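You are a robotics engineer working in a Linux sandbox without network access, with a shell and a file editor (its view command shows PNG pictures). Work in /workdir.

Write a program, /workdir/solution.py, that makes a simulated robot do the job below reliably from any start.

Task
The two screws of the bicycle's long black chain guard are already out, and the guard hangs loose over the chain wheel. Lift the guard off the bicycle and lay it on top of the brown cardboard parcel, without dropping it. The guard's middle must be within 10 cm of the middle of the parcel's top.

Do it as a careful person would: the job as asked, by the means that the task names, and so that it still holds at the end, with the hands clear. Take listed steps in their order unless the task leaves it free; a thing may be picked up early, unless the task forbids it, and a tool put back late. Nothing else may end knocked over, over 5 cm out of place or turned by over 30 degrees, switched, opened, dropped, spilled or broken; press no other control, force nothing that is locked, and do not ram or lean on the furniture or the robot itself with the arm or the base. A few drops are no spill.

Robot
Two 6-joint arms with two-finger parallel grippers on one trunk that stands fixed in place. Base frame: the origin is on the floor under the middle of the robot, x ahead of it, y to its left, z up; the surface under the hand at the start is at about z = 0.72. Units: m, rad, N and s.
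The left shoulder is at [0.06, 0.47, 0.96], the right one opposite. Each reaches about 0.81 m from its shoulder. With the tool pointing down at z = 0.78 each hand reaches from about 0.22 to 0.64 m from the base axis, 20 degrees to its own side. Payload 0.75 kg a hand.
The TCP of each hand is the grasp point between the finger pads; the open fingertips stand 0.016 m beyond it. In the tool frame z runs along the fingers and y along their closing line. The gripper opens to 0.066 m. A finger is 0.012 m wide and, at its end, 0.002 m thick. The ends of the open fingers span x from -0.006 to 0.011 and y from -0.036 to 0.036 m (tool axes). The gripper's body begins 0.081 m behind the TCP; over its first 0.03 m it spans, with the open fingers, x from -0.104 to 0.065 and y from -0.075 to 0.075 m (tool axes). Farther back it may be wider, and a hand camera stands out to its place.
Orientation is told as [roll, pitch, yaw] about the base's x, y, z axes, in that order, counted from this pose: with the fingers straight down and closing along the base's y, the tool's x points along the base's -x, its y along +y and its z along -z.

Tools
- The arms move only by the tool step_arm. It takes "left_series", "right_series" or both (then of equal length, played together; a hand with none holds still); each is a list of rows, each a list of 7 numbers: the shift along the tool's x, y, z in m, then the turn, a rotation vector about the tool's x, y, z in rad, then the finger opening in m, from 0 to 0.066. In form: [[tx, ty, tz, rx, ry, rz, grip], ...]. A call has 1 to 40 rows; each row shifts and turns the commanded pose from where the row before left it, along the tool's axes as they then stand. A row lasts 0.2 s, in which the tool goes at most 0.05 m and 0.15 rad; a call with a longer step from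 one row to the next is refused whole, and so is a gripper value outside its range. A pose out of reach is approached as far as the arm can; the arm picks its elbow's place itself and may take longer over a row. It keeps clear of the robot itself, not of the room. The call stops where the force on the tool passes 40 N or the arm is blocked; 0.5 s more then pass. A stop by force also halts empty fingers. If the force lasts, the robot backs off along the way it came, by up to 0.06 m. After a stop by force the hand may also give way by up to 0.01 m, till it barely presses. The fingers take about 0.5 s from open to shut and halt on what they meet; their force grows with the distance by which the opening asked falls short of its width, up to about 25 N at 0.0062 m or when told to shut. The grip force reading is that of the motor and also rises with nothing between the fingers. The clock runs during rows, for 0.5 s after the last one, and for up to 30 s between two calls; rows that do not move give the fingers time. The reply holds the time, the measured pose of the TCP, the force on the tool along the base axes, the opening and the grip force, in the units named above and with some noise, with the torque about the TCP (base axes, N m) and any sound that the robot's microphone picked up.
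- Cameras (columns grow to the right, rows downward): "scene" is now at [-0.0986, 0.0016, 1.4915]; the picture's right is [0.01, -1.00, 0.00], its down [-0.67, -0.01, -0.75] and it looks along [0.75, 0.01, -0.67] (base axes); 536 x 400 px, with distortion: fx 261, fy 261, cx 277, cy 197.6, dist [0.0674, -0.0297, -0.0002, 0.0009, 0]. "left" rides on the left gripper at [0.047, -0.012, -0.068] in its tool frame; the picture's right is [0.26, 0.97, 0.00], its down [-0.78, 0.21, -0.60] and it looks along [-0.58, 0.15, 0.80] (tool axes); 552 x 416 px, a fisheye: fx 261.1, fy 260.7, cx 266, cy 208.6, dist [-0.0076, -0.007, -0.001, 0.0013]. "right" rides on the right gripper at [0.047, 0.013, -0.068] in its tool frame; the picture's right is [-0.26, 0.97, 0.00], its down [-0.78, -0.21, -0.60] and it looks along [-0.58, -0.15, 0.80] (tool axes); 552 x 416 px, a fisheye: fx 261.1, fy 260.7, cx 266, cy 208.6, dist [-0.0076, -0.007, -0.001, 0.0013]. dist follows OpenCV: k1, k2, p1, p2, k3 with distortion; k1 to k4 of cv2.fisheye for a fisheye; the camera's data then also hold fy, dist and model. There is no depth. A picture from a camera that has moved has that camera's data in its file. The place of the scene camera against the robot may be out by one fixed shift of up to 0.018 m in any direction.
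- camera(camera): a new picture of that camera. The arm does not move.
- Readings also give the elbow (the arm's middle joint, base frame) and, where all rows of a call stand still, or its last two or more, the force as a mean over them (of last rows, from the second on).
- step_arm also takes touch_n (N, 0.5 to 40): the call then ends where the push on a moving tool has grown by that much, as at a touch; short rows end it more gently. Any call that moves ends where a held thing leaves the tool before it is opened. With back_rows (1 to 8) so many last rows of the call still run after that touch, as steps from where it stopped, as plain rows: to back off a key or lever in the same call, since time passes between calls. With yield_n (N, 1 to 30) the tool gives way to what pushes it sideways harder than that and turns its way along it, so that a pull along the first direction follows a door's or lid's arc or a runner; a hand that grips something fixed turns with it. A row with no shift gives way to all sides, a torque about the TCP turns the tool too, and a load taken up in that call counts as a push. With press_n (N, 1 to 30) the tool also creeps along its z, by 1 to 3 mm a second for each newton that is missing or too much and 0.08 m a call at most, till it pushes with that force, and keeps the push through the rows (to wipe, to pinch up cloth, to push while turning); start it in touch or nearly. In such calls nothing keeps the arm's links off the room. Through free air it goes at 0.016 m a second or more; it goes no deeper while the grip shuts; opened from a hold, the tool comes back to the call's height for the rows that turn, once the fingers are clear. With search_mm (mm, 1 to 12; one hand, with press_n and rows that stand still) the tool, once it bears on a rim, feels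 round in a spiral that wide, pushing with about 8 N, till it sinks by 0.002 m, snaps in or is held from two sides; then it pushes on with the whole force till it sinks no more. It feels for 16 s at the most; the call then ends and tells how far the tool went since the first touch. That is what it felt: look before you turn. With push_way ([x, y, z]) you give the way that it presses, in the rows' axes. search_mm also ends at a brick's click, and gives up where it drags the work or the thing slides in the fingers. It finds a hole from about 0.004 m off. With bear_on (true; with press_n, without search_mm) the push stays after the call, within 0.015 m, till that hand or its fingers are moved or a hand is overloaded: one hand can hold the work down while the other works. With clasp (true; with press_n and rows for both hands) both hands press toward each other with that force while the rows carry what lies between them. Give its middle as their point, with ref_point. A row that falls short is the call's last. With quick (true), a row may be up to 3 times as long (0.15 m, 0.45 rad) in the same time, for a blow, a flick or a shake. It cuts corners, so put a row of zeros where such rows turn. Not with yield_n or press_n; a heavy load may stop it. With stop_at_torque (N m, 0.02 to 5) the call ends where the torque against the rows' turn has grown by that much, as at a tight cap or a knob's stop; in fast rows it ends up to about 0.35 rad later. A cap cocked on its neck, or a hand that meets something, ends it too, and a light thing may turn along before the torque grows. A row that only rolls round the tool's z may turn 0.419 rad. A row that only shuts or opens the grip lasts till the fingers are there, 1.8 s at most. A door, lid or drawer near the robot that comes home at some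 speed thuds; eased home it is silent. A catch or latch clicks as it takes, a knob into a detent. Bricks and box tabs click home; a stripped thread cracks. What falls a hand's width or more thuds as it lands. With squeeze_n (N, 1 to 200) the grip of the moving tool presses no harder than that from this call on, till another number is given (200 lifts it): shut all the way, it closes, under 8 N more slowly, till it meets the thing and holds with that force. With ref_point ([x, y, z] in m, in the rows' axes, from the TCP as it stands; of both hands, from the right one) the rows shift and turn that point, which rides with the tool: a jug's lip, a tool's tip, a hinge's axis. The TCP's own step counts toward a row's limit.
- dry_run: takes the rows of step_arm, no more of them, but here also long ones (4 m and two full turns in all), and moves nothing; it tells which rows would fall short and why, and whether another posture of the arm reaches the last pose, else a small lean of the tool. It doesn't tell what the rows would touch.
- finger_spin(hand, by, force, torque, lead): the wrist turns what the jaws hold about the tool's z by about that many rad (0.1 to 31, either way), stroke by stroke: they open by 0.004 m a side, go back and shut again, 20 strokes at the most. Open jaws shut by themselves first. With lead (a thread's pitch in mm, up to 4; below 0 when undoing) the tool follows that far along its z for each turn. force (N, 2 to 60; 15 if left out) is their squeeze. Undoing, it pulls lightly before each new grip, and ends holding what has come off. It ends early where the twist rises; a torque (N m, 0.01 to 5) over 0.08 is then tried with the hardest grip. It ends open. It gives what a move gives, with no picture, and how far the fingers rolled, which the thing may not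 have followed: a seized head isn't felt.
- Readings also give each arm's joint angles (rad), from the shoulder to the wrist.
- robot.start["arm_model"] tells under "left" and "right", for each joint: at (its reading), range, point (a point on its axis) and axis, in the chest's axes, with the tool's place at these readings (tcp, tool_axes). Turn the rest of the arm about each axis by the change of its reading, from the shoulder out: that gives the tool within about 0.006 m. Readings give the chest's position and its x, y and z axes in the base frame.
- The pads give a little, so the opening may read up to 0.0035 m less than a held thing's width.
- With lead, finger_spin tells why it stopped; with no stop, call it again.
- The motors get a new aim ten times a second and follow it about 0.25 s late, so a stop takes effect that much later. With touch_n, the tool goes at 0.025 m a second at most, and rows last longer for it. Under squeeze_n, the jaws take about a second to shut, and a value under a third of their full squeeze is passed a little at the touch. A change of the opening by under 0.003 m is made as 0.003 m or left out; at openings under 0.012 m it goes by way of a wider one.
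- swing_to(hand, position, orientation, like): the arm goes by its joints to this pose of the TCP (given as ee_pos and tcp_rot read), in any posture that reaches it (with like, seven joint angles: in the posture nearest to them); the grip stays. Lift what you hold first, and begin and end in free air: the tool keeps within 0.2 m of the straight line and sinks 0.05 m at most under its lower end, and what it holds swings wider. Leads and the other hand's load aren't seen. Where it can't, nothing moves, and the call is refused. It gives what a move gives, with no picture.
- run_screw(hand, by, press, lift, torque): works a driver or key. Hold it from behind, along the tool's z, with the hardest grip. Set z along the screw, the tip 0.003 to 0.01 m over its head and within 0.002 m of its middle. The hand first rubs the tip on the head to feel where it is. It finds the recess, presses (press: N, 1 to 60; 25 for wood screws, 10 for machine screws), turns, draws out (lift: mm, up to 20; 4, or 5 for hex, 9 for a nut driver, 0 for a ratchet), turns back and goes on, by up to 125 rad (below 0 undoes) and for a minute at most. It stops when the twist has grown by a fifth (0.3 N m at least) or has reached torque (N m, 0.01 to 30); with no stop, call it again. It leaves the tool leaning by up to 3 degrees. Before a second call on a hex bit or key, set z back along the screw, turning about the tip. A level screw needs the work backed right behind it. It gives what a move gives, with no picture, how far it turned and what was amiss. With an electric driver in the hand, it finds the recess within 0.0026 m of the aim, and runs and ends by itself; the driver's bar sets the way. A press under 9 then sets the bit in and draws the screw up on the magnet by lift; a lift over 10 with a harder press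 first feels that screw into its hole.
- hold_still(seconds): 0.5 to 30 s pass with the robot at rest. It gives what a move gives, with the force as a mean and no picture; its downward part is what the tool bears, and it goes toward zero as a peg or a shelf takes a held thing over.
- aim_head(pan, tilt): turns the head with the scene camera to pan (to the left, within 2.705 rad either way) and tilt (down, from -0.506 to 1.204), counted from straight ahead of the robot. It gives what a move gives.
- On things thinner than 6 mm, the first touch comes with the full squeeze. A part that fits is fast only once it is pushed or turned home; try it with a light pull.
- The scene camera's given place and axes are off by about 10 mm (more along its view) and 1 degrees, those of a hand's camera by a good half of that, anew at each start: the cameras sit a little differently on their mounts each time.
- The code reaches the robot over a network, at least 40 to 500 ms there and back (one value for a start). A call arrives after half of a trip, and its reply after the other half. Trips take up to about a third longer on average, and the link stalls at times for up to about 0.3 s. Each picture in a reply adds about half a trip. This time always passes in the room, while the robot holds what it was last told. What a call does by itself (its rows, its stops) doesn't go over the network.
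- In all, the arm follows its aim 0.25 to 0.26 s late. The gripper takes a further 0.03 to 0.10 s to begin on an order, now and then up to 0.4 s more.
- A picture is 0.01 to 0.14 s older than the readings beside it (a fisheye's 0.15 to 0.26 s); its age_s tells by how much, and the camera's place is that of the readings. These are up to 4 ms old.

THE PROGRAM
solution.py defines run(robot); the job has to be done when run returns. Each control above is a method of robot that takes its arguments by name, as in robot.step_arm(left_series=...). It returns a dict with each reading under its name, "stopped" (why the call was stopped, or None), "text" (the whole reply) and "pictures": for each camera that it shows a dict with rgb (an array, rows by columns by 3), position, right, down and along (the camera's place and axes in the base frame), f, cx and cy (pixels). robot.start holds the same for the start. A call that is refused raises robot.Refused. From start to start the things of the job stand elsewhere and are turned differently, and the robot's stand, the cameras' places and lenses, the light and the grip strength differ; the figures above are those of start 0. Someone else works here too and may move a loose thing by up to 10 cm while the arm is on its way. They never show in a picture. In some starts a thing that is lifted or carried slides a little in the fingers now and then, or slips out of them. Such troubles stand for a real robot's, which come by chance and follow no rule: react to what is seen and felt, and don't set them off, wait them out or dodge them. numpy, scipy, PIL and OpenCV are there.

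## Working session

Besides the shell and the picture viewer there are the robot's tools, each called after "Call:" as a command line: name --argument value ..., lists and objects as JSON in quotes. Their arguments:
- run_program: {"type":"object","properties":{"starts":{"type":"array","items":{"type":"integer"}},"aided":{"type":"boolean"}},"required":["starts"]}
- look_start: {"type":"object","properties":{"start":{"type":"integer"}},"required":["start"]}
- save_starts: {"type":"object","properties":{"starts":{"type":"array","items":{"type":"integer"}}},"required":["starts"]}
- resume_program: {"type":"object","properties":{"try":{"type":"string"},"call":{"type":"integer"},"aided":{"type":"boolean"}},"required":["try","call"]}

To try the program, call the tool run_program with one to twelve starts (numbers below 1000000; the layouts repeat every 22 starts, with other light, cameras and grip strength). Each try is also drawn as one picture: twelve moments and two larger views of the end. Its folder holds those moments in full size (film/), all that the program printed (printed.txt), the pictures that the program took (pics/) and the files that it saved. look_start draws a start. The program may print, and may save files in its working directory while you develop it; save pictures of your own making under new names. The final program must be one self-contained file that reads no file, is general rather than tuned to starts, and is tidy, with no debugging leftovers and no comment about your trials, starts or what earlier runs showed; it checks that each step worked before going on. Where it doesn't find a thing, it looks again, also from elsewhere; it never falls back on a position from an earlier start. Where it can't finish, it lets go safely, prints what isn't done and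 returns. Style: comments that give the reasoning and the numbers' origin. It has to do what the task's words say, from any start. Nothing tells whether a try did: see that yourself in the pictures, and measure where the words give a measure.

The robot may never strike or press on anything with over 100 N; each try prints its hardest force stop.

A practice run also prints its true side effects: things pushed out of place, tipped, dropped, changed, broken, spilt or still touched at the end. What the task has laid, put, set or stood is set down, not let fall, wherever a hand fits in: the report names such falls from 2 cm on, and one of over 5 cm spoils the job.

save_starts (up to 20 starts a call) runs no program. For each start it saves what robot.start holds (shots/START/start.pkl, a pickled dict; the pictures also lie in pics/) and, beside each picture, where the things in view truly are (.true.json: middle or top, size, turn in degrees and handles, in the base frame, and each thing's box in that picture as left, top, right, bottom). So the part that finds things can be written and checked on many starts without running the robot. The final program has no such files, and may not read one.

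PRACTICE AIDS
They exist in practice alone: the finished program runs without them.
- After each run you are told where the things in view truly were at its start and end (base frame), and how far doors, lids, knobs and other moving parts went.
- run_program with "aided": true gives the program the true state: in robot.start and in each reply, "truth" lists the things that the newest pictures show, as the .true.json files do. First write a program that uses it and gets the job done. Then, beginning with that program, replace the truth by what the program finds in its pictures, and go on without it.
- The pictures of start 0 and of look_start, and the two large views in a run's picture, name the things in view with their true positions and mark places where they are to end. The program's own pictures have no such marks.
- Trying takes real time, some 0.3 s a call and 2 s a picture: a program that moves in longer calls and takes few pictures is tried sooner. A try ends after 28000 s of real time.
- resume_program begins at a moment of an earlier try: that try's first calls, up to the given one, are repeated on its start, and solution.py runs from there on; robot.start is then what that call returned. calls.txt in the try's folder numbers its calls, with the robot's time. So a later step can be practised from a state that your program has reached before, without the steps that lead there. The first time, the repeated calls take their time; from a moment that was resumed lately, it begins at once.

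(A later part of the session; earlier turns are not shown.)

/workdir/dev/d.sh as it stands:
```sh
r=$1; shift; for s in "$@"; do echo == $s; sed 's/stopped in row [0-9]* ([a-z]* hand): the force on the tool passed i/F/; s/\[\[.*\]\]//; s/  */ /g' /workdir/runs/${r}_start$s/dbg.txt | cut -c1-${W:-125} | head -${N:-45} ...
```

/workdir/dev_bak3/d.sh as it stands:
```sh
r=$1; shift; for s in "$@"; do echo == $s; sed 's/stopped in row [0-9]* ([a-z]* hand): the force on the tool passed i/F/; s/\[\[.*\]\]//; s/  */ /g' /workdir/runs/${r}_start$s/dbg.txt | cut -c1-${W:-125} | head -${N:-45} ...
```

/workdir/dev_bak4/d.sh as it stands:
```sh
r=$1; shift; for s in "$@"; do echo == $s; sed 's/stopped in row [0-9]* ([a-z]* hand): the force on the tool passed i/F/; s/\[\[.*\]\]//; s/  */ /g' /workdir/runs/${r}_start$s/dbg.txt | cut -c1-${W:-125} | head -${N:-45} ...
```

```bash
cd /workdir/dev; cat p4_arm.py p6_hand.py
```

```text
# ---------------------------------------------------------------- arms

class Arm:
    """Kinematics and bulk of one arm.

    Lengths and limits are those of robot.start["arm_model"], the limits less about 0.1 rad.
    The wrist stays bent its first way, by 0.2 rad or more: a straight one cannot follow rows.
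    """

    UPPER, FORE, HAND = np.array([0.0596, 0, 0.3]), 0.3, 0.2
    LOW = np.array([-2.6, -1.7, 0.45, -2.95, 0.2, -2.95])
    HIGH = np.array([2.6, 1.18, 3.0, 2.95, 2.12, 2.95])
    LEVERS = np.array([5, 5, 4, 2, 2, 2])       # about how far a rad moves the load (dm)
    # Folded with the fingers down, as the robot usually waits, or turned aside from there.
    RESTS = np.array([[waist, lean, 1.585, 0, 1.9, 0]
                      for waist in np.arange(-1.2, 1.3, 0.3) for lean in (-0.34, -0.55)])
    STRETCHED = 1.35                # with less at the elbow, friction tends to stop the arm
    # Rail, motor, wrist and the two cameras: (x, y, z, radius) in the tool frame.
    BODY = np.array([[0, y, -0.09, 0.023] for y in (-0.056, -0.028, 0, 0.028, 0.056)]
                    + [[0, 0, -0.12, 0.04], [0, 0, -0.16, 0.04], [0, 0, -0.2, 0.045],
                       [-0.05, 0, -0.105, 0.028], [-0.085, 0, -0.12, 0.034], [0.05, 0, -0.077, 0.022]])
    FINGER = np.array([[0.004, 0.002, 0.012, 0.005], [0.002, 0.006, -0.001, 0.008],
                       [0, 0.01, -0.016, 0.012], [0, 0.015, -0.036, 0.017], [0, 0.017, -0.06, 0.02]])

    def __init__(self, side):
        self.sign = -1 if side == "left" else 1
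        self.shoulder = np.array([0.06, -0.47 * self.sign, 0.96])

    def links(self, q):
        """Tool pose and elbow at one set of joint angles, or at a stack."""
        q = np.moveaxis(np.asarray(q), -1, 0)
        R = about(self.sign * Z, q[0]) @ about(Y, q[1])
        elbow = self.shoulder + R @ self.UPPER
        R = R @ about(Y, q[2])
        wrist = elbow + self.FORE * R[..., 2]
        R = R @ about(self.sign * Z, q[3]) @ about(Y, q[4]) @ about(self.sign * Z, q[5])
        return pose(R, wrist + self.HAND * R[..., 2]), elbow

    def solve(self, T):
        """Joint angles for one tool pose or a stack; NaN where it is out of reach."""
        upper, lean = np.linalg.norm(self.UPPER), np.arctan2(self.UPPER[0], self.UPPER[2])
        x, y, z = np.moveaxis(T[..., :3, 3] - self.HAND * T[..., :3, 2] - self.shoulder, -1, 0)
        fold = (x * x + y * y + z * z - upper ** 2 - self.FORE ** 2) / (2 * upper * self.FORE)
        fold, waist = np.arccos(np.clip(fold, -1, 1)), np.arctan2(y, x)
        rise = (np.arctan2(np.hypot(x, y), z)
                - np.arctan2(self.FORE * np.sin(fold), upper + self.FORE * np.cos(fold)))
        W = np.swapaxes(about(Z, waist) @ about(Y, rise + fold), -1, -2) @ T[..., :3, :3]
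        q = np.stack([self.sign * waist, rise - lean, fold + lean,
                      self.sign * np.arctan2(W[..., 1, 2], W[..., 0, 2]),
                      np.arccos(np.clip(W[..., 2, 2], -1, 1)),
                      self.sign * np.arctan2(W[..., 2, 1], -W[..., 2, 0])], -1)
        return np.where(((q > self.LOW) & (q < self.HIGH)).all(-1, keepdims=True), q, np.nan)

    def strain(self, q):
        """A cost for a stretched arm, and for joints with no room left for corrections."""
        left = np.minimum(q - self.LOW, self.HIGH - q) / [0.2, 0.2, 0.3, 0.3, 0.35, 0.3]
        stretch = np.maximum(self.STRETCHED - q[..., 2], 0) / 0.6
        return np.nan_to_num((np.clip(1 - left, 0, 1) ** 2).sum(-1) + stretch ** 2, nan=np.inf)

    def gripper(self, opening):
        """Balls (x, y, z, radius) that cover the hand, in the tool frame."""
        finger = self.FINGER + [0, opening / 2, 0, 0]
        return np.vstack([finger, finger * [1, -1, 1, 1], self.BODY])

    def balls(self, q, load):
        """Centres and radii of the balls of `load` (tool frame) and of the two long links."""
        T, elbow = self.links(q)
        wrist = T[..., :3, 3] - self.HAND * T[..., :3, 2]
        share = np.linspace(0, 1, 8)[1:, None]
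        fore = wrist[..., None, :] + share * (elbow - wrist)[..., None, :]
        upper = elbow[..., None, :] + share[:5] * (self.shoulder - elbow)[..., None, :]
        return (np.concatenate([apply(T, load[:, :3]), fore, upper], -2),
                np.r_[load[:, 3], np.full(12, 0.042)])


def box_gap(points, T, half):
    """Signed distance of points from a box about the pose T."""
    out = np.abs((points - T[:3, 3]) @ T[:3, :3]) - half
    return np.linalg.norm(np.maximum(out, 0), axis=-1) + np.minimum(out.max(-1), 0)


class Room:
    """What an arm has to keep clear of: balls, boxes and the counter."""

    # The robot's shoulder plate, and its neck with the head, as far out as dry_run finds that it
    # refuses to go; round each shoulder it keeps 0.1 m free.
    TRUNK = [(pose(position=[-0.026, 0, 0.78]), np.array([0.2, 0.595, 0.09])),
             (pose(position=[-0.14, 0, 1.25]), np.array([0.092, 0.092, 0.342]))]

    def __init__(self, balls, boxes=()):
        self.radii, self.tree, self.boxes = balls[:, 3], cKDTree(balls[:, :3]), boxes

    def gap(self, points):
        far, index = self.tree.query(points, distance_upper_bound=0.17)
        gap = np.minimum(far - np.append(self.radii, 0)[index], points[..., 2] - TABLE)
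        return np.minimum.reduce([gap] + [box_gap(points, *box) for box in self.boxes])

    def gaps(self, arm, q, load):
        """The gaps of all the balls of the arm and its load, for a stack of joint angles."""
        centres, radii = arm.balls(q, load)
        # Its own body is placed exactly, so that needs a third of the margin of what a camera placed.
        shoulder = np.linalg.norm(centres - arm.shoulder + 0.03 * Z, axis=-1) - 0.1
        shoulder[..., -12:] = np.inf
        trunk = np.minimum.reduce([shoulder] + [box_gap(centres, *box) for box in self.TRUNK])
        gaps = np.minimum(self.gap(centres) - radii, 3 * (trunk - radii))
        # What the hand holds must also keep off the arm's own links.
        own = np.min([np.linalg.norm(centres[..., :-12, :] - centres[..., [i], :], axis=-1) for i in range(-10, 0)], 0)
        gaps[..., :-12] = np.minimum(gaps[..., :-12], own - radii[:-12] - 0.02)
        # And with the wrist over the shoulder the first joint would have to spin to follow the tool.
        wrist = np.linalg.norm((centres[..., -12, :] - arm.shoulder)[..., :2], axis=-1)
        gaps[..., -12] = np.minimum(gaps[..., -12], wrist - 0.06)
        return gaps

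    def clearance(self, arm, q, load):
        """The least of those gaps; minus infinity for a pose that is out of reach."""
        gap, reached = np.full(q.shape[:-1], -np.inf), ~np.isnan(q[..., 0])
        if reached.any():
            gap[reached] = self.gaps(arm, q[reached], load).min(-1)
        return gap


def between(a, b, step=0.03):
    """Joint angles from a to b, both included, at most `step` rad apart."""
    return np.linspace(a, b, int(np.abs(b - a).max() / step) + 2)


def through(corners):
    """Closely spaced joint angles along a path that is given by its corners."""
    return np.vstack([corners[0]] + [between(a, b)[1:] for a, b in zip(corners, corners[1:])])


def eased(arm, room, load, path, count=40):
    """The path pulled taut like a rubber band that everything near it pushes away."""
    run = np.r_[0, np.cumsum(np.linalg.norm(np.diff(path, axis=0) * Arm.LEVERS, axis=1) + 1e-9)]
    band = np.column_stack([np.interp(np.linspace(0, run[-1], count), run, joint) for joint in path.T])

    def energy(inner):
        band[1:-1] = inner.reshape(-1, 6) / Arm.LEVERS
        gaps = room.gaps(arm, band[1:-1, None] + 0.002 * np.eye(7, 6, -1), load)
        crowd = (np.maximum(1 - gaps / 0.06, 0) ** 6).sum(-1) ** 0.5    # mainly the nearest ball's
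        legs = np.diff(band, axis=0) * Arm.LEVERS
        slope = (crowd[:, 1:] - crowd[:, :1]) / 0.002 / Arm.LEVERS - 2 * np.diff(legs, axis=0)
        return crowd[:, 0].sum() + (legs ** 2).sum(), slope.ravel()

    limits = np.column_stack([np.minimum(arm.LOW, path.min(0)), np.maximum(arm.HIGH, path.max(0))])
    best = minimize(energy, (band[1:-1] * Arm.LEVERS).ravel(), jac=True, method="L-BFGS-B",
                    bounds=np.tile(limits * Arm.LEVERS[:, None], (count - 2, 1)), options={"maxfun": 50})
    band[1:-1] = best.x.reshape(-1, 6) / Arm.LEVERS
    return through(band)


def find_way(arm, room, load, start, goal, margin):
    """A joint path that keeps `margin` from the room, or None (RRT-connect).

    A ball that is closer than that at an end only has to draw away as the path leaves the end.
    """
    ends, chance = np.array([start, goal]), np.random.default_rng(0)
    low, high = np.minimum(arm.LOW, ends.min(0)), np.maximum(arm.HIGH, ends.max(0))
    balls, tight = arm.balls(ends, load)[0], room.gaps(arm, ends, load)

    def spare(q):
        away = np.linalg.norm(arm.balls(q, load)[0][:, None] - balls, axis=-1)
        needed = np.minimum(tight, np.maximum(tight.min(1, keepdims=True), 0.005)) - 0.003 + 0.2 * away
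        return (room.gaps(arm, q, load) - np.minimum(margin, needed.min(1))).min(-1)

    def grow(tree, aim):
        """Adds a branch towards the aim; a tree is a list of paths from its root."""
        near = min(tree, key=lambda path: np.abs(path[-1] - aim) @ Arm.LEVERS)
        line = between(near[-1], aim)
        reached = np.append(spare(line) >= 0, False).argmin()
        if reached < 2:
            return None
        tree.append(near + [line[reached - 1 if reached == len(line) else reached // 2]])
        return tree[-1]

    def straightened(path):
        """The path pulled straight, a stretch and a few joints at a time."""
        for _ in range(100):
            i, j = np.sort(np.clip(chance.integers(-10, len(path) + 10, 2), 0, len(path) - 1))
            stretch = np.where(chance.random(6) < 0.5, np.linspace(path[i], path[j], j - i + 1), path[i:j + 1])
            if spare(stretch[::2]).min() >= 0:
                path[i:j + 1] = stretch
        return path

    trees, found = ([[start]], [[goal]]), [ends] if spare(through(ends)).min() >= 0 else []
    for attempt in range(0 if found else 800):
        side = attempt % 2
        # Aims lie between the ends, or round an outlying twig: that gets out of narrow places.
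        twigs = np.array([path[-1] for path in trees[side]])
        outlying = twigs[(np.abs(twigs - twigs.mean(0)).sum(1) * chance.random(len(twigs))).argmax()]
        middle = outlying if attempt % 6 < 4 else start + chance.random() * (goal - start)
        aims = np.clip(middle + chance.normal(size=(12, 6)) * chance.uniform(0.2, 2) / Arm.LEVERS, low, high)
        one = grow(trees[side], aims[spare(aims).argmax()])
        other = one and grow(trees[1 - side], one[-1])
        if other and np.allclose(one[-1], other[-1]):
            found.append((one + other[-2::-1])[::1 - 2 * side])
            if len(found) == 5:
                break
    if not found:
        return None
    path = through(min(found, key=lambda way: np.abs(np.diff(way, axis=0)).sum()))
    path = path if found[0] is ends else straightened(path)
    band = eased(arm, room, load, path)
    DBG.way(arm, room, load, path, band, spare(band).min(), margin)
    return band if spare(band).min() > -0.005 else path     # a band can jump over something thin


# ---------------------------------------------------------------- moving a hand

class Setback(Exception):
    """A step did not work out; the job looks again and goes on from what it then sees."""


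class Hand:
    """One arm with its gripper and camera, moved by joint paths that are sent as tool rows."""

    # Friction lets each joint's command swing this far (rad) before the joint turns back;
    # measured in free air. At the shoulder that is 2 cm at the tool, so it is fed forward.
    PLAY = np.array([0.004, 0.036, 0.011, 0.003, 0.006, 0.003])
    FAST, STEADY, SLOW = 0.035, 0.02, 0.005     # m per row: empty, carrying, near things
    OPEN = 0.066

    def __init__(self, robot, side):
        self.robot, self.side, self.arm = robot, side, Arm(side)
        self.read(robot.start)
        self.aim, self.opening, self.home = self.tool, self.width, self.q
        self.bias, self.slack = np.zeros(6), np.zeros(6)
        # The camera sits up to 18 mm off its stated place; the fingers in view show where.
        view = View(robot.start["pictures"][side])
        self.stated = view.place = inverse(self.tool) @ view.place
        doubt = [0.007, 0.006, 0.008] + [0.006] * 3
        fingers, support = align(view, Fingers(self.width), np.eye(4), doubt, view.eye, (12, 8, 5, 3, 2))
        self.mount = inverse(fingers) @ self.stated if support > 0.5 else self.stated

    def read(self, reply):
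        turned = Rotation.from_euler("xyz", reply[self.side + "_tcp_rot"]).as_matrix()
        self.tool = pose(turned @ DOWN, reply[self.side + "_ee_pos"])
        self.q = np.delete(np.array(reply[self.side + "_joint angles"], float), 2)   # 2 is a dummy
        self.width, self.reply = reply[self.side + "_grip_width"], reply

    @property
    def holds(self):
        """Whether the shut fingers have anything between them; the bare plate reads 2.7 mm."""
        return self.opening == 0 and self.width > 0.0012

    def send(self, aims, **options):
        """Commands these tool poses, a row each. Returns why the robot stopped, or None."""
        rows, at = [], self.aim
        for aim in aims:
            step = inverse(at) @ aim
            spin, shift = turn_of(step[:3, :3]), step[:3, 3]
            parts = int(max(np.linalg.norm(shift) / 0.049, np.linalg.norm(spin) / 0.149)) + 1
            rows += [[*map(float, shift @ turn(spin * i / parts) / parts), *map(float, spin / parts),
                      float(self.opening)] for i in range(parts)]
            at = aim
        for first in range(0, len(rows), 40):
            self.read(self.robot.step_arm(**{self.side + "_series": rows[first:first + 40]}, **options))
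            if self.reply["stopped"]:
                # A stop makes the measured pose the commanded one.
                self.aim, self.bias, self.slack = self.tool, np.zeros(6), np.zeros(6)
                return self.reply["stopped"]
            if "out of reach" in self.reply["text"]:
                # A row that falls short ends the call too, and the command stays where it got to.
                self.aim = self.arm.links(self.q + self.bias + self.slack)[0]
                return "it fell short"
        self.aim = at
        return None

    def follow(self, corners, pace):
        """Runs a joint path from here, easing in and out. Returns why it stopped, or None.

        `pace` is one for the whole path, or one for the leg up to each corner.
        """
        legs = [between(a, b, 0.01) for a, b in zip([self.q, *corners], corners)]
        path, paces = np.vstack(legs), np.repeat(np.broadcast_to(pace, len(legs)), [len(leg) for leg in legs])
        tools = self.arm.links(path)[0]
        spins = Rotation.from_matrix(np.swapaxes(tools[:-1, :3, :3], 1, 2) @ tools[1:, :3, :3]).magnitude()
        # A turn counts as the sweep of the guard's ends, 0.25 m from the fingers.
        steps = np.maximum(np.linalg.norm(np.diff(tools[:, :3, 3], axis=0), axis=1), 0.25 * spins)
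        run = np.r_[0, np.cumsum(steps / paces[1:] + 1e-9)]
        ticks = np.arange(int(run[-1]) + 2 + 2 * (steps.sum() > 0.04))
        speed = np.minimum(np.minimum(ticks + 1, ticks[::-1] + 1) / 3, 1)
        marks = np.cumsum(speed) * run[-1] / speed.sum()
        aims, last = [], self.q
        for q in np.column_stack([np.interp(marks, run, joint) for joint in path.T]):
            sense = np.clip((q - last) / 0.002, -1, 1)
            self.slack = np.clip(self.slack + sense * self.PLAY, -self.PLAY / 2, self.PLAY / 2)
            aims.append(self.arm.links(q + self.bias + self.slack)[0])
            last = q
        stopped = self.send(aims)
        if not stopped:
            # What is left is sag under the load. The cap is worth 11 N with the arm stretched
            # and 25 N with it folded (the shoulder yields about 0.01 rad per N m).
            self.bias = np.clip(self.bias + 0.8 * (last - self.q), -0.07, 0.07)
        return stopped

    def slide(self, goal, pace):
        """Moves the tool straight to a pose. Returns why it stopped, or None."""
        for attempt in range(4):
            start, step = self.tool, inverse(self.tool) @ goal
            shares = np.linspace(0, 1, int(np.linalg.norm(step[:3, 3]) / 0.02) + 2)[1:, None]
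            way = self.arm.solve(nudged(start, shares * np.r_[step[:3, 3], turn_of(step[:3, :3])], np.zeros(3)))
            if np.isnan(way).any() or np.abs(np.diff([self.q, *way], axis=0)).max() > 1.0:
                return "out of reach"
            stopped = self.follow(way, self.SLOW / 2 if attempt else pace)
            if not self.dragged(stopped, start, attempt):
                break
        return stopped

    def dragged(self, stopped, start, attempt):
        """Whether a stop may be due to friction, which alone reads as up to 40 N in some postures.

        If so, a slower attempt gets farther; against an obstacle it does not.
        """
        gained = np.linalg.norm(self.tool[:3, 3] - start[:3, 3])
        return bool(stopped) and "force" in stopped and (attempt == 0 or gained > 0.004)

    def settle(self, goal, within=0.002):
        """Like slide, and repeated for as long as that brings the readings nearer."""
        before = np.inf
        while True:
            stopped = self.slide(goal, self.SLOW)
            short = np.linalg.norm(self.tool[:3, 3] - goal[:3, 3])
            if stopped or not within < short < 0.75 * before:
                return stopped
            before = short

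    def grip(self, opening, squeeze=200):
        self.opening = opening
        return self.send([self.aim] * 4, squeeze_n=squeeze)

    def look(self):
        """A hand-camera picture, placed by the calibrated mount, with the fingers masked."""
        self.read(self.robot.hold_still(seconds=0.5))       # the picture is up to 0.26 s old
        view = View(self.robot.camera(camera=self.side)["pictures"][self.side])
        view.place = self.tool @ self.mount
        for part in Fingers(self.width).hulls():
            view.hide(apply(self.tool, part), 5)
        return view
```

```bash
cd /workdir/dev; N=70 W=130 sh d.sh 075 558; cat dbgrun.py
```

```text
== 558
[0] survey [ 469 -430 891] [ 588 -232] s1.56 z-1.00 cr146
pick right F 111 [11.1 11.3 3. 3.4 3.7 3. 12.2]
[1] see 0.93 153,63,-79
[2] see 0.92 146,69,-122
SETBACK the arm stopped: out of reach
[3] survey [ 469 -430 892] [ 588 -232] s1.52 z-1.00 cr143
pick right F 111 [11.1 11.3 3. 3.4 3.7 3. 12.3]
[4] see 0.94 152,64,-79
[5] see 0.90 147,69,-123
SETBACK the arm stopped: out of reach
[6] survey [ 469 -430 892] [ 588 -232] s1.51 z-1.00 cr143
pick right F 58 [11.1 11.3 3. 3.4 3.7 3.2 12.2]
[7] see 0.93 84,65,-105
[8] see 0.81 71,104,-86
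[9] see 0.87 74,100,-109
[10] see 0.89 46,44,-78
 ! t122 n6 row 6 F e42 p[ 405 -376 911] q[0.35, -0.13, 2.35, -0.36, 0.43, 0.02] f[1 3 4]
 in [ 6 9 17] [ 1 -3 1] w34
 ! t125 n4 row 1 F e31 p[ 404 -375 911] q[0.35, -0.13, 2.35, -0.36, 0.43, 0.02] f[0 2 4]
shut 0.0197
SETBACK the fingers missed the guard
[11] survey [ 480 -420 892] [ 588 -232] s1.51 z-1.00 cr143
pick right F 58 [11.1 3. 3.4 11.4 3.8 3. 12.2]
[12] see 0.92 84,65,-102
[13] see 0.82 57,15,-174
[14] see 0.38 70,35,-126
[15] see 0.35 82,66,-133
SETBACK the guard is not where the hand expected it
[16] survey [ 480 -420 892] [ 588 -232] s1.51 z-1.00 cr143
pick right F 111 [11.1 3.1 3.4 11.4 3.8 3. 12.3]
[17] see 0.96 151,63,-78
[18] see 0.89 147,68,-126
SETBACK the arm stopped: out of reach
[19] survey [ 480 -420 892] [ 588 -232] s1.53 z-1.00 cr143
pick right F 111 [11.1 3. 3.4 11.4 3.8 3. 12.2]
[20] see 0.95 150,64,-79
[21] see 0.90 148,68,-126
SETBACK the arm stopped: out of reach
import pickle
def note(*a):
    with open('dbg.txt','a') as f: print(*a,file=f)
class DBG:
    LOG=[];ROUNDS=6
    @staticmethod
    def survey(job,v,score):
        DBG.LOG.append(('survey',v.lens,v.place,v.usable,job.guard,'guard'));pickle.dump(DBG.LOG,open('log.pkl','wb'))
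        note(f'[{len(DBG.LOG)-1}] survey',np.round(1000*job.guard[:3,3]).astype(int),np.round(1000*job.parcel[:2,3]).astype(int),f's{score:.2f} z{job.guard[2,2]:.2f} cr{np.degrees(job.crank):.0f}')
    @staticmethod
    def say(*a): note(*[str(x)[:110] for x in a])
    @staticmethod
    def fit(tag,hand,v,N,s,m='guard'):
        DBG.LOG.append((tag,v.lens,v.place,v.usable,N,m));pickle.dump(DBG.LOG,open('log.pkl','wb'))
        o=f'[{len(DBG.LOG)-1}] {tag} {s:.2f}'
        if m!='parcel' and hand:
            I=inverse(hand.tool)@N;T=inverse(I)
            o+=f' '+','.join(f'{1000*x:.0f}' for x in T[:3,3])+(' z'+','.join(f'{100*x:.0f}' for x in T[:3,2]) if tag=='hold' else '')
        else: o+=f' {np.round(N[:3,3],3)} tilt{np.degrees(np.arccos(min(N[2,2],1))):.0f}'
        note(o)
    @staticmethod
    def place(job,T,c):
        g=inverse(job.parcel)@T@job.held;note(f'place c{c:.1f} at{np.round(1000*g[:3,3]).astype(int)} roll{np.degrees(np.arccos(np.clip(g[2,2],-1,1))):.0f} yaw{np.degrees(np.arctan2(g[1,0],g[0,0])):.0f}')
    @staticmethod
    def truth(job):
        if 'truth' in job.robot.start:
            g={t['name']:t for t in job.robot.camera(camera='scene')['truth']}.get('chain guard',{});note('   truth',g.get('centre'),g.get('yaw'),g.get('tilt'),g.get('foot_top_z'))
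    @staticmethod
    def variant(V):
        import os,re
        k=int(re.findall(r'start(\d+)',os.getcwd())[-1])//22;return V[k%len(V)]
    @staticmethod
    def step(job,hand,goal,stopped):
        o=f" {stopped[:60] if stopped else ''}{np.round(1000*(hand.tool[:3,3]-goal[:3,3])).astype(int)} {np.round(np.degrees(turn_of(hand.tool[:3,:3]@goal[:3,:3].T))).astype(int)} w{hand.width*1000:.0f}"
        if 'truth' in job.robot.start:
            t={t['name']:t for t in job.robot.camera(camera='scene')['truth']};g=t.get('chain guard')
            if g: o+=f" {np.round(1000*np.array(g['centre'])).astype(int)} {g['yaw']:.0f} {g['tilt']} {g['foot_top_z']} cr{t.get('pedal crank',{}).get('now')}"
        note(o)
    @staticmethod
    def way(arm,room,load,path,band,spare,margin):
        f=lambda p:'/'.join(f'{1000*x:.0f}' for x in np.percentile(room.clearance(arm,p,load),[0,15,50]))
        if margin<.03 or spare<-.005: note(f'way m{margin} {f(path)} -> {f(band)} sp{1000*spare:.0f}')
_send=Hand.send
def _s(self,aims,**o):
    r=_send(self,aims,**o);e=np.linalg.norm(self.tool[:3,3]-aims[-1][:3,3])
    if r or e>.06:
        t=self.reply['text'];f=self.reply[self.side+'_contact_force']
        note(f"  ! t{self.reply['t']:.0f} n{len(aims)} {(r or '')[11:17]}{' F' if r and 'force' in r else (r or '')[28:60]} e{1000*e:.0f} p{np.round(1000*self.tool[:3,3]).astype(int)} q{np.round(self.q,2).tolist()} f{np.round(f).astype(int)}",)
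    return r
Hand.send=_s
class Counting:
    def __init__(s,r): s.r=r;s.n=0;s.start=r.start;s.Refused=r.Refused
    def __getattr__(s,k):
        def f(**a):
            s.n+=1;return getattr(s.r,k)(**a)
        return f
SNAPS=[];JOB=[]
def snap(tag):
    j=JOB[0];F=[EDGE,FLANGE,BELLY,None]
    SNAPS.append(dict(tag=tag,call=j.robot.n,hands=[{k:getattr(h,k) for k in 'aim opening home bias slack mount stated'.split()} for h in j.hands],
        job={k:getattr(j,k) for k in 'bicycle parcel guard crank held offset'.split()},family=F.index(j.family),holder=j.hands.index(j.holder) if j.holder else None,
        before=j.before and (j.before.lens,j.before.place,j.before.usable),args=ARGS[:]))
    pickle.dump(SNAPS,open('snaps.pkl','wb'));note(f'#{j.robot.n} {tag}')
ARGS=[]
def _wrap(cls,name,when=lambda *a,**k:True):
    f=getattr(cls,name)
    def g(self,*a,**k):
        if name=='grasp': ARGS[:]=[self.hands.index(a[0]),[EDGE,FLANGE,BELLY].index(a[1]),a[2]]
        elif when(*a,**k): snap(name)
        return f(self,*a,**k)
    setattr(cls,name,g)
_wrap(Hand,'grip',lambda o,s=200:o==0 and s<100);_wrap(Job,'hand_over');_wrap(Job,'lay');_wrap(Job,'grasp')
_init=Job.__init__
def _i(self,robot): JOB[:]=[self];_init(self,Counting(robot))
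Job.__init__=_i
def restore(robot,run,call):
    s=[s for s in pickle.load(open(f'/workdir/runs/{run}/snaps.pkl','rb')) if s['call']==call][0];F=[EDGE,FLANGE,BELLY,None]
    j=Job.__new__(Job);JOB[:]=[j];j.robot=Counting(robot);j.hands=[];rep=robot.hold_still(seconds=.5) if 'left_ee_pos' not in robot.start else robot.start
    for side,d in zip(HANDS,s['hands']):
        h=Hand.__new__(Hand);h.robot,h.side,h.arm=j.robot,side,Arm(side);h.__dict__.update(d);h.read(rep);j.hands.append(h)
    j.__dict__.update(s['job']);j.family=F[s['family']];j.holder=None if s['holder'] is None else j.hands[s['holder']];j.before=None
    if s['before']: j.before=View(s['before'][0]);j.before.place,j.before.usable=s['before'][1:]
    a=s['args'];return j,(a and (j.hands[a[0]],F[a[1]],a[2]))
```

```bash
cd /workdir/dev; cat vm.py; ls /workdir/runs/075_start558 /workdir/runs/075_start558/film; python3 vm.py 075:558:0,2,8,10
```

```text
from data import *
import sys,glob
ims=[]
for a in sys.argv[1:]:
    r,s,idx=a.split(':');L=pickle.load(open(f'../runs/{int(r):03d}_start{s}/log.pkl','rb'))
    for i in map(int,idx.split(',')):
        h,lens,place,us,N=L[i][:5];v=View(lens);v.place=place;m=L[i][5] if len(L[i])>5 else 'guard';m={'guard':GUARD,'lit':LIT_GUARD,'parcel':PARCEL,'bike':BICYCLE}[m]
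        ims.append(draw(v,[(apply(N,m.edges(apply(inverse(N),v.eye))[::2,0]),(0,255,0))] if N is not None else [],mask=False,text=f'{s}:{i} {h if isinstance(h,str) else ""}'))
save(mont(ims,min(3,len(ims)),(520,392)))
/workdir/runs/075_start558:
calls.txt
dbg.txt
film
film.png
log.pkl
pics
printed.txt
solution.py

/workdir/runs/075_start558/film:
00_0s.png
01_15s.png
02_40s.png
03_63s.png
04_88s.png
05_98s.png
06_125s.png
07_143s.png
08_164s.png
09_196s.png
10_227s.png
11_253s.png
```

View /workdir/pics/a.jpg

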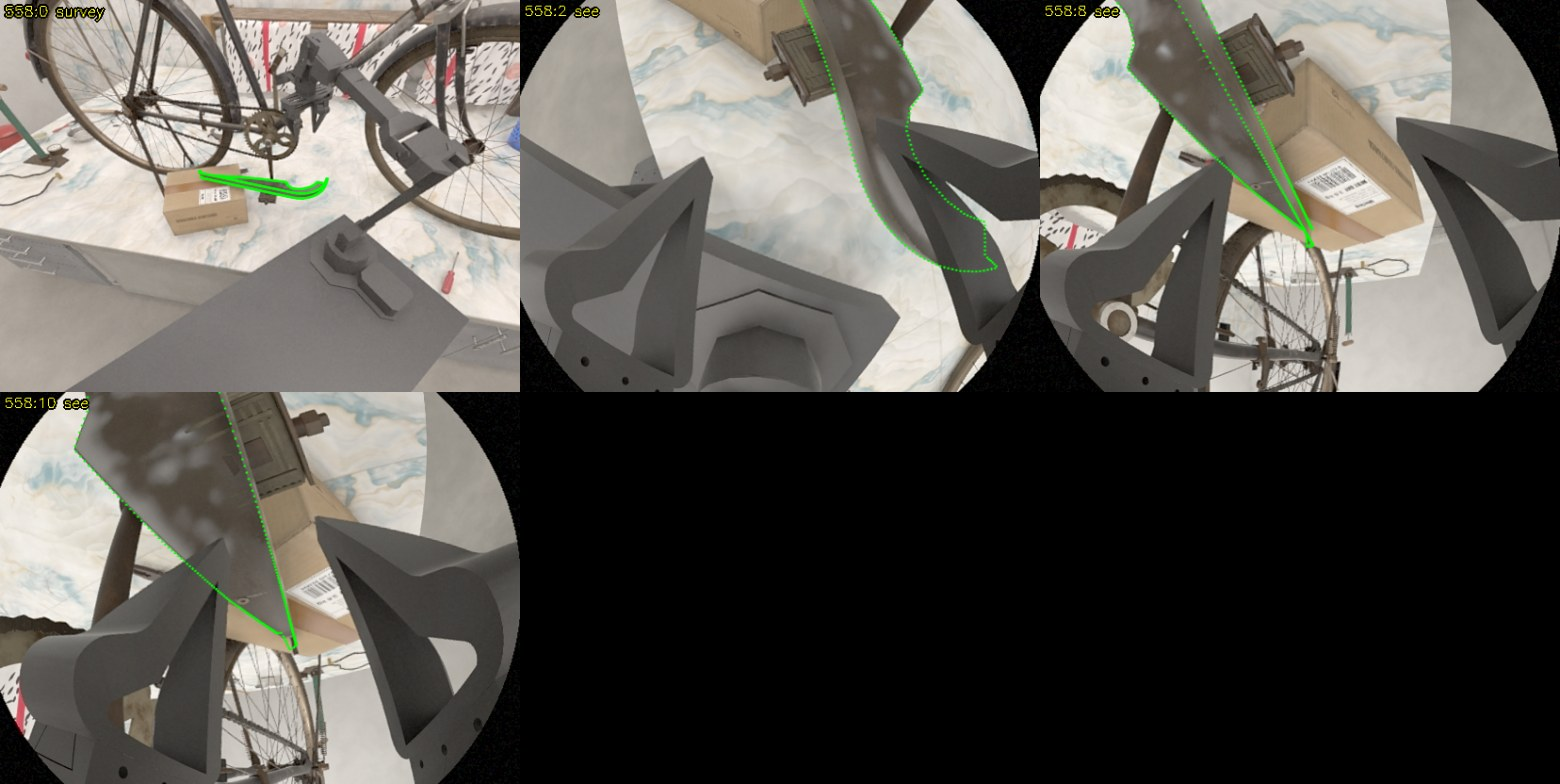

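```bash
cd /workdir/runs/075_start558; grep -n "" calls.txt | sed -n 60,110p | cut -c1-200; ls pics | head -50
```

```text
60:60 119.9 s step_arm
61:61 121.5 s step_arm
62:62 124.1 s step_arm
63:63 125.0 s step_arm
64:64 125.1 s camera
65:65 126.8 s step_arm
66:66 129.6 s step_arm
67:67 133.3 s step_arm
68:68 134.4 s aim_head
69:69 134.5 s camera
70:70 139.8 s step_arm
71:71 142.8 s step_arm
72:72 142.9 s camera
73:73 144.9 s step_arm
74:74 144.9 s camera
75:75 146.8 s step_arm
76:76 146.8 s camera
77:77 148.2 s hold_still
78:78 148.2 s camera
79:79 151.4 s step_arm
80:80 152.7 s step_arm
81:81 153.6 s step_arm
82:82 154.7 s hold_still
83:83 154.8 s camera
84:84 164.1 s step_arm
85:85 165.1 s step_arm
86:86 166.2 s hold_still
87:87 166.2 s camera
88:88 170.1 s step_arm
89:89 171.2 s hold_still
90:90 171.3 s camera
91:91 174.6 s step_arm
92:92 174.6 s camera
93:93 179.5 s step_arm
94:94 180.5 s aim_head
95:95 180.6 s camera
96:96 186.0 s step_arm
97:97 189.8 s step_arm
98:98 189.8 s camera
99:99 192.7 s step_arm
100:100 192.8 s camera
101:101 195.7 s step_arm
102:102 195.7 s camera
103:103 197.1 s hold_still
104:104 197.1 s camera
105:105 201.1 s step_arm
106:106 202.2 s hold_still
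107:107 202.2 s camera
108:108 204.5 s camera
109:109 207.6 s step_arm
110:110 215.8 s step_arm
000_left.json
000_left.png
000_right.json
000_right.png
000_scene.json
000_scene.png
001_scene.json
001_scene.png
005_scene.json
005_scene.png
007_scene.json
007_scene.png
009_scene.json
009_scene.png
011_right.json
011_right.png
016_right.json
016_right.png
017_scene.json
017_scene.png
022_scene.json
022_scene.png
026_scene.json
026_scene.png
028_scene.json
028_scene.png
030_scene.json
030_scene.png
032_right.json
032_right.png
037_right.json
037_right.png
038_scene.json
038_scene.png
043_scene.json
043_scene.png
047_scene.json
047_scene.png
049_scene.json
049_scene.png
051_scene.json
051_scene.png
053_right.json
053_right.png
059_right.json
059_right.png
063_right.json
063_right.png
069_right.json
069_right.png
```

```bash
cd /workdir/dev; cat p3_models.py p3b_models.py
```

```text
# ---------------------------------------------------------------- shapes

class Fingers:
    """The fingertips' outline as the hand camera sees it, in the tool frame."""

    def __init__(self, opening):
        self.opening = opening

    def side(self, sign, points):
        return (np.asarray(points) + [0, self.opening / 2, 0]) * [1, sign, 1]

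    def edges(self, eye):
        # Measured in hand-camera pictures: the back of a finger, its end, the edge of its pad.
        lines = (([[0.0085, 0.0022, 0.0174], [0.0162, 0.0177, -0.02]], X + Y),
                 ([[0.0085, 0, 0.0174], [-0.001, 0, 0.0174]], Z),
                 ([[-0.001, 0, 0.0174], [-0.0214, 0.0054, -0.04]], -X - Y))
        return np.concatenate([edge_strip(self.side(s, line), out * [1, s, 1], 0.001)
                               for s in (1, -1) for line, out in lines])

    def hulls(self):
        """Point sets whose hulls cover the fingers: a wedge and a root for each."""
        wedge = [[0.0085, 0, 0.0174], [-0.001, 0, 0.0174], [0.0085, 0.0022, 0.0174],
                 [0.018, 0.002, -0.026], [0.018, 0.021, -0.026], [-0.017, 0.004, -0.026]]
        root = [[x, y, z] for x in (-0.028, 0.025) for y in (0.007, 0.029) for z in (-0.06, -0.1)]
        root = wedge[3:] + root + [[0.025, y, -0.035] for y in (0.007, 0.029)]
        return [self.side(s, part) for s in (1, -1) for part in (wedge, root)]

    def misfit(self, view, poses):
        """Fingers are dark and the counter is bright, which tells their outline from inner edges."""
        points, _, out = np.moveaxis(self.edges(None)[::3], 1, 0)
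        return view.bright(apply(poses, points - 0.001 * out)) - view.bright(apply(poses, points + 0.001 * out))


class Guard:
    """The chain guard: a flat plate shaped like a hockey stick, with a flange along its top.

    Its frame lies in the middle of its 0.498 x 0.111 x 0.031 m box: x to the curved nose,
    y to the flange, z out of the lettered face. The outline was measured in close pictures.
    """

    FACE, RIM, TOP, ROUND = 0.0155, -0.0145, 0.0555, 0.005
    WEIGHT = np.array([0.025, 0.026, 0.01])     # the centroid of plate and flange
    BACK = np.array([[-0.249, 0.044], [-0.248, 0.05], [-0.2424, 0.0555], [0.138, 0.0555]]
                    + [[0.138 + 0.111 * np.sin(a), -0.0555 + 0.111 * np.cos(a)]
                       for a in np.radians(np.arange(10, 91, 10))])
    BELLY = np.array([[0.249, -0.0555], [0.2166, -0.0555], [0.2056, -0.035], [0.19, -0.018],
                      [0.166, -0.0016], [0.145, 0.005], [0.124, 0.006], [0.108, -0.003],
                      [0.094, -0.0204], [0, -0.01], [-0.1, 0.0053], [-0.18, 0.023],
                      [-0.243, 0.0373], [-0.249, 0.044]])

    LOGO = np.array([0.084, 0.0215, FACE])      # a gold hexagon, 22 x 16 mm, beside the lettering

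    def __init__(self, lit=False, dark=True):
        """`lit`: it hangs upright, so the glossy flange is much brighter than the face.

        `dark`: it looks black, which it does not at the glancing view of the hand that holds it.
        """
        self.lit, self.dark = lit, dark

        def left_of(points, ahead):
            return np.cross(Z, ahead)

        def at(line, z):
            return np.column_stack([line, np.full(len(line), z)])

        self.bend = edge_strip(at(self.BACK, self.FACE - self.ROUND), left_of, 0.002)
        self.bend[:, 0] -= self.ROUND * self.bend[:, 2]         # the axis of the rounded corner
        self.sheet = np.concatenate([
            edge_strip(at(self.BACK, self.RIM), -Z, 0.002),
            edge_strip(at(self.BELLY, self.FACE), left_of, 0.002)] + [
            edge_strip([[*end, self.RIM], [*end, self.FACE - self.ROUND]], -Y, 0.002)
            for end in self.BACK[[0, -1]]])
        sixths = np.radians(np.arange(0, 361, 60))
        hexagon = self.LOGO[:2] + np.column_stack([0.011 * np.cos(sixths), 0.009 * np.sin(sixths)])
        self.print = np.concatenate([edge_strip(at(line, self.FACE), left_of, 0.001) for line in (
            hexagon, [[0.066, 0.029], [-0.006, 0.029]], [[0.007, 0.0135], [0.054, 0.0135]])])
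        self.plate = np.vstack([self.BACK, self.BELLY]).astype(np.float32)
        spine = self.bend[5::12]
        self.inside = np.vstack([spine[:, 0] - 0.004 * spine[:, 2] + self.ROUND * Z,
                                 spine[4:, 0] - 0.024 * spine[4:, 2] + self.ROUND * Z])
        self.body = np.vstack([self.sheet[::5, 0], self.bend[::5, 0], self.inside])

    def balls(self, T):
        """Rows (x, y, z, radius) that cover the guard at T."""
        points = apply(T, self.body[::3])
        return np.column_stack([points, np.full(len(points), 0.005)])

    def covered(self, points, eye):
        """Which points the guard's own plate or flange hides from the eye."""
        sight = unit(eye - points)
        run = (self.FACE - points[:, 2]) / sight[:, 2]
        hidden = np.array([r > 0.004 and cv2.pointPolygonTest(self.plate, tuple(p), False) > 0
                           for r, p in zip(run, points[:, :2] + run[:, None] * sight[:, :2])])
        legs, gap = np.diff(self.BACK, axis=0), self.BACK[:-1] - points[:, None, :2]
        cross = sight[:, :1] * legs[:, 1] - sight[:, 1:2] * legs[:, 0] + 1e-12
        run = (gap[..., 0] * legs[:, 1] - gap[..., 1] * legs[:, 0]) / cross
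        share = (gap[..., 0] * sight[:, 1:2] - gap[..., 1] * sight[:, :1]) / cross
        depth = points[:, 2:] + run * sight[:, 2:]
        return hidden | ((run > 0.004) & (share >= 0) & (share <= 1)
                         & (depth > self.RIM) & (depth < self.FACE - self.ROUND)).any(1)

    def edges(self, eye):
        """The edges in sight; the rounded corner counts where it is the silhouette, or lit."""
        centre, ahead, out = np.moveaxis(self.bend, 1, 0)
        sight = eye - centre
        graze = unit(np.cross(ahead, sight))
        graze *= np.sign((graze * (out + Z)).sum(1, keepdims=True))
        flange, face = (sight * out).sum(1) > self.ROUND, eye[2] > self.FACE
        edges = [self.sheet, np.stack([centre + self.ROUND * graze, ahead, graze], 1)[flange != face]]
        for i in np.flatnonzero(np.diff(flange[10:])) + 10:     # where the flange curves out of sight
            top = centre[i] + self.ROUND * out[i]
            edges.append(edge_strip([top, [*top[:2], self.RIM]], out[i], 0.002))
        if self.lit and face:
            edges.append(np.stack([centre + self.ROUND * unit(out + Z), ahead, out - Z], 1)[flange])
        if self.lit and unit(eye - self.LOGO)[2] > 0.2:
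            edges.append(self.print)
        edges = np.concatenate(edges)
        return edges[~self.covered(edges[:, 0], eye)]

    def misfit(self, view, poses):
        cost = view.bright(apply(poses, self.inside)) * self.dark
        if self.lit and unit(apply(inverse(poses[0]), view.eye) - self.LOGO)[2] > 0.2:
            cost -= 0.2 * view.gold[view.cell(view.project(apply(poses, self.LOGO)))]
        return cost



def arc(centre, axis, radius, first=0, last=360):
    """Corners of an upright ring; angles in degrees, counted upward from the forward side."""
    ahead = unit(np.cross(axis, Z))
    angles = np.radians(np.linspace(first, last, round((last - first) / 10) + 1))[:, None]
    return centre + radius * (np.cos(angles) * ahead + np.sin(angles) * np.cross(ahead, unit(axis)))


class Bicycle:
    """The bicycle on its stand as tubes (corners, radius), measured in rectified pictures.

    Its frame lies on the floor under the crank axle: x forward, y to the rider's left, z up.
    """

    REAR, CRANK, FRONT = np.array([[-0.5, 0, 1.112], [0, 0, 1.058], [0.618, -0.04, 1.063]])
    STEERED = [0.61, 0.75, 0.27]                # the front axle
    # Unscrewed, the guard drops onto the crank's boss: tail 25 degrees down, top leaning out.
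    HANGING = pose(axes([0.094, -0.957, -0.276], [-0.409, -0.289, 0.866]), [-0.126, -0.057, 1.022])
    PEDAL = np.radians(221)                     # where the crank then points: back and down
    PLAIN = [(arc(REAR, Y, 0.327, 195, 345), 0.022),            # rear tyre
             (arc(REAR, Y, 0.338, 0, 180), 0.033),              # and with its mudguard
             (arc(FRONT, STEERED, 0.327, 170, 390), 0.021),     # front tyre
             ([[-0.04, 0, 1.16], [-0.24, 0, 1.68]], 0.015),     # seat tube
             ([[0.09, 0, 1.145], [0.39, 0, 1.43]], 0.015),      # down tube
             ([[-0.48, -0.055, 1.14], [-0.22, -0.02, 1.55]], 0.009)]    # seat stay
    OTHER = [(arc(FRONT, STEERED, 0.34, 30, 170), 0.033),       # front mudguard
             ([[0.09, 0, 1.145], CRANK, [-0.04, 0, 1.16]], 0.018),
             ([[0.618, -0.04, 1.063], [0.52, -0.03, 1.17], [0.42, 0, 1.39]], 0.055),    # fork
             ([[0.42, 0, 1.39], [0.28, 0, 1.72]], 0.035),       # head tube
             ([[0.33, 0, 1.6], [-0.22, 0, 1.62]], 0.016),       # top tube
             ([[0.28, 0, 1.72], [0.17, -0.16, 1.7], [0, -0.07, 1.63]], 0.04),   # handlebar
             ([[-0.87, -0.06, 1.52], [-0.27, -0.06, 1.52]], 0.02),      # rack
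             ([[-0.6, -0.07, 1.52], [-0.5, -0.07, 1.112]], 0.01),
             ([[-0.5, -0.085, 1.11], [-0.5, 0.085, 1.11]], 0.04),       # rear hub
             ([[-0.5, -0.073, 1.11], [-0.463, -0.133, 0.73], [-0.463, 0.133, 0.73]], 0.012),   # stand
             ([[0, -0.025, 1.058], [-0.15, -0.032, 1.078], [-0.5, -0.055, 1.112]], 0.011),
             ([[-0.24, -0.04, 1.1], [-0.24, -0.078, 1.115]], 0.009),    # the guard's rear bracket
             ([[0, -0.047, 1.154], [-0.5, -0.047, 1.15]], 0.006),       # chain
             ([[0, -0.047, 0.96], [-0.5, -0.047, 1.07]], 0.006),
             (arc(CRANK - 0.047 * Y, Y, 0.096), 0.006),                 # chain wheel
             (arc(CRANK - 0.047 * Y, Y, 0.05), 0.006),
             ([[0, -0.08, 1.058], CRANK], 0.018),
             (arc(REAR, Y, 0.23), 0.02), (arc(REAR, Y, 0.13), 0.03),    # spokes
             (arc(FRONT, STEERED, 0.23), 0.02), (arc(FRONT, STEERED, 0.13), 0.03)]

    def __init__(self):
        self.tubes = [(*along(corners, 0.004), radius) for corners, radius in self.PLAIN]
        self.spine = np.vstack([points[::8] for points, _, _ in self.tubes])

    def edges(self, eye):
        """Both silhouettes of the tubes that stand out plainly."""
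        strips = []
        for points, ahead, radius in self.tubes:
            out = unit(np.cross(ahead, eye - points))
            strips += [np.stack([points + s * radius * out, ahead, s * out], 1) for s in (1, -1)]
        return np.concatenate(strips)

    def misfit(self, view, poses):
        return view.bright(apply(poses, self.spine))

    def crank(self, angle):
        """The right crank, 0.178 m long, and its pedal, which hangs level."""
        end = self.CRANK + 0.178 * np.array([np.cos(angle), 0, np.sin(angle)])
        return [([self.CRANK - 0.085 * Y, end - 0.09 * Y], 0.009),
                (end + [[-0.023, -0.12, 0], [-0.023, -0.19, 0], [0.023, -0.19, 0], [0.023, -0.12, 0]], 0.018)]

    def balls(self, T, crank=None):
        """Rows (x, y, z, radius) that cover the bicycle standing at T."""
        tubes = self.PLAIN + self.OTHER + ([] if crank is None else self.crank(crank))
        parts = [(along(corners, 0.006)[0], radius) for corners, radius in tubes]
        return np.vstack([np.column_stack([apply(T, p), np.full(len(p), r)]) for p, r in parts])


class Parcel:
    """The cardboard box, 0.30 x 0.22 x 0.15 m, about the middle of its top."""

    HALF, HEIGHT = np.array([0.15, 0.11]), 0.15

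    def __init__(self):
        ring = np.array([[1, 1], [-1, 1], [-1, -1], [1, -1]]) * self.HALF
        self.top = np.column_stack([ring, np.zeros(4)])
        self.corners = np.vstack([self.top, self.top - self.HEIGHT * Z])

    def box(self, T):
        return shifted(T, -self.HEIGHT / 2 * T[:3, 2]), np.r_[self.HALF, self.HEIGHT / 2]

    def edges(self, eye):
        """The top's four edges, and the foot and outer uprights of the sides in sight."""
        ends = list(zip(self.top, np.roll(self.top, -1, 0)))
        normals = [unit(a + b) for a, b in ends]
        seen = [(eye - a) @ n > 0 for (a, _), n in zip(ends, normals)]
        down, strips = -self.HEIGHT * Z, []
        for i, ((a, b), normal) in enumerate(zip(ends, normals)):
            strips.append(edge_strip([a, b], Z if seen[i] else normal, 0.003))
            if seen[i]:
                strips.append(edge_strip([a + down, b + down], -Z, 0.003))
                strips += [edge_strip([c, c + down], unit(c - d), 0.003) for c, d, hidden in
                           ((a, b, not seen[i - 1]), (b, a, not seen[(i + 1) % 4])) if hidden]
        return np.concatenate(strips)

    def misfit(self, view, poses):
        """Cardboard has to lie just inside the top's edges, and none well outside the box."""
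        inner = along(np.vstack([self.top, self.top[:1]]) * 0.88, 0.04)[0]
        cells = view.cell(view.project(apply(poses, inner)))
        return 0.5 * ((1 - view.cardboard[cells]) * view.usable[cells]).mean(-1)


GUARD, LIT_GUARD = Guard(), Guard(lit=True)
HELD_GUARD, SHINY_GUARD = Guard(dark=False), Guard(lit=True, dark=False)
BICYCLE, PARCEL = Bicycle(), Parcel()
```

```bash
cd /workdir/dev; python3 -c "
import cv2,numpy as np
a=[cv2.imread('/workdir/runs/075_start558/'+f) for f in ['pics/059_right.png','pics/063_right.png','film/06_125s.png']]
print([x.shape for x in a])
a=[cv2.resize(x,(700,528)) for x in a[:2]]+[cv2.resize(a[2],(700,int(700*a[2].shape[0]/a[2].shape[1])))]
a[2]=cv2.copyMakeBorder(a[2],0,max(0,528-a[2].shape[0]),0,0,0)[:528]
cv2.imwrite('/workdir/pics/a.jpg',np.hstack(a))
"; sed -n 50,64p /workdir/runs/075_start558/calls.txt
```

```text
[(416, 552, 3), (416, 552, 3), (400, 640, 3)]
50 100.1 s hold_still
51 100.2 s camera
52 104.2 s step_arm
53 105.3 s hold_still
54 105.3 s camera
55 110.7 s step_arm
56 111.7 s step_arm
57 112.7 s step_arm
58 113.7 s hold_still
59 113.8 s camera
60 119.9 s step_arm
61 121.5 s step_arm
62 124.1 s step_arm
63 125.0 s step_arm
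64 125.1 s camera
```

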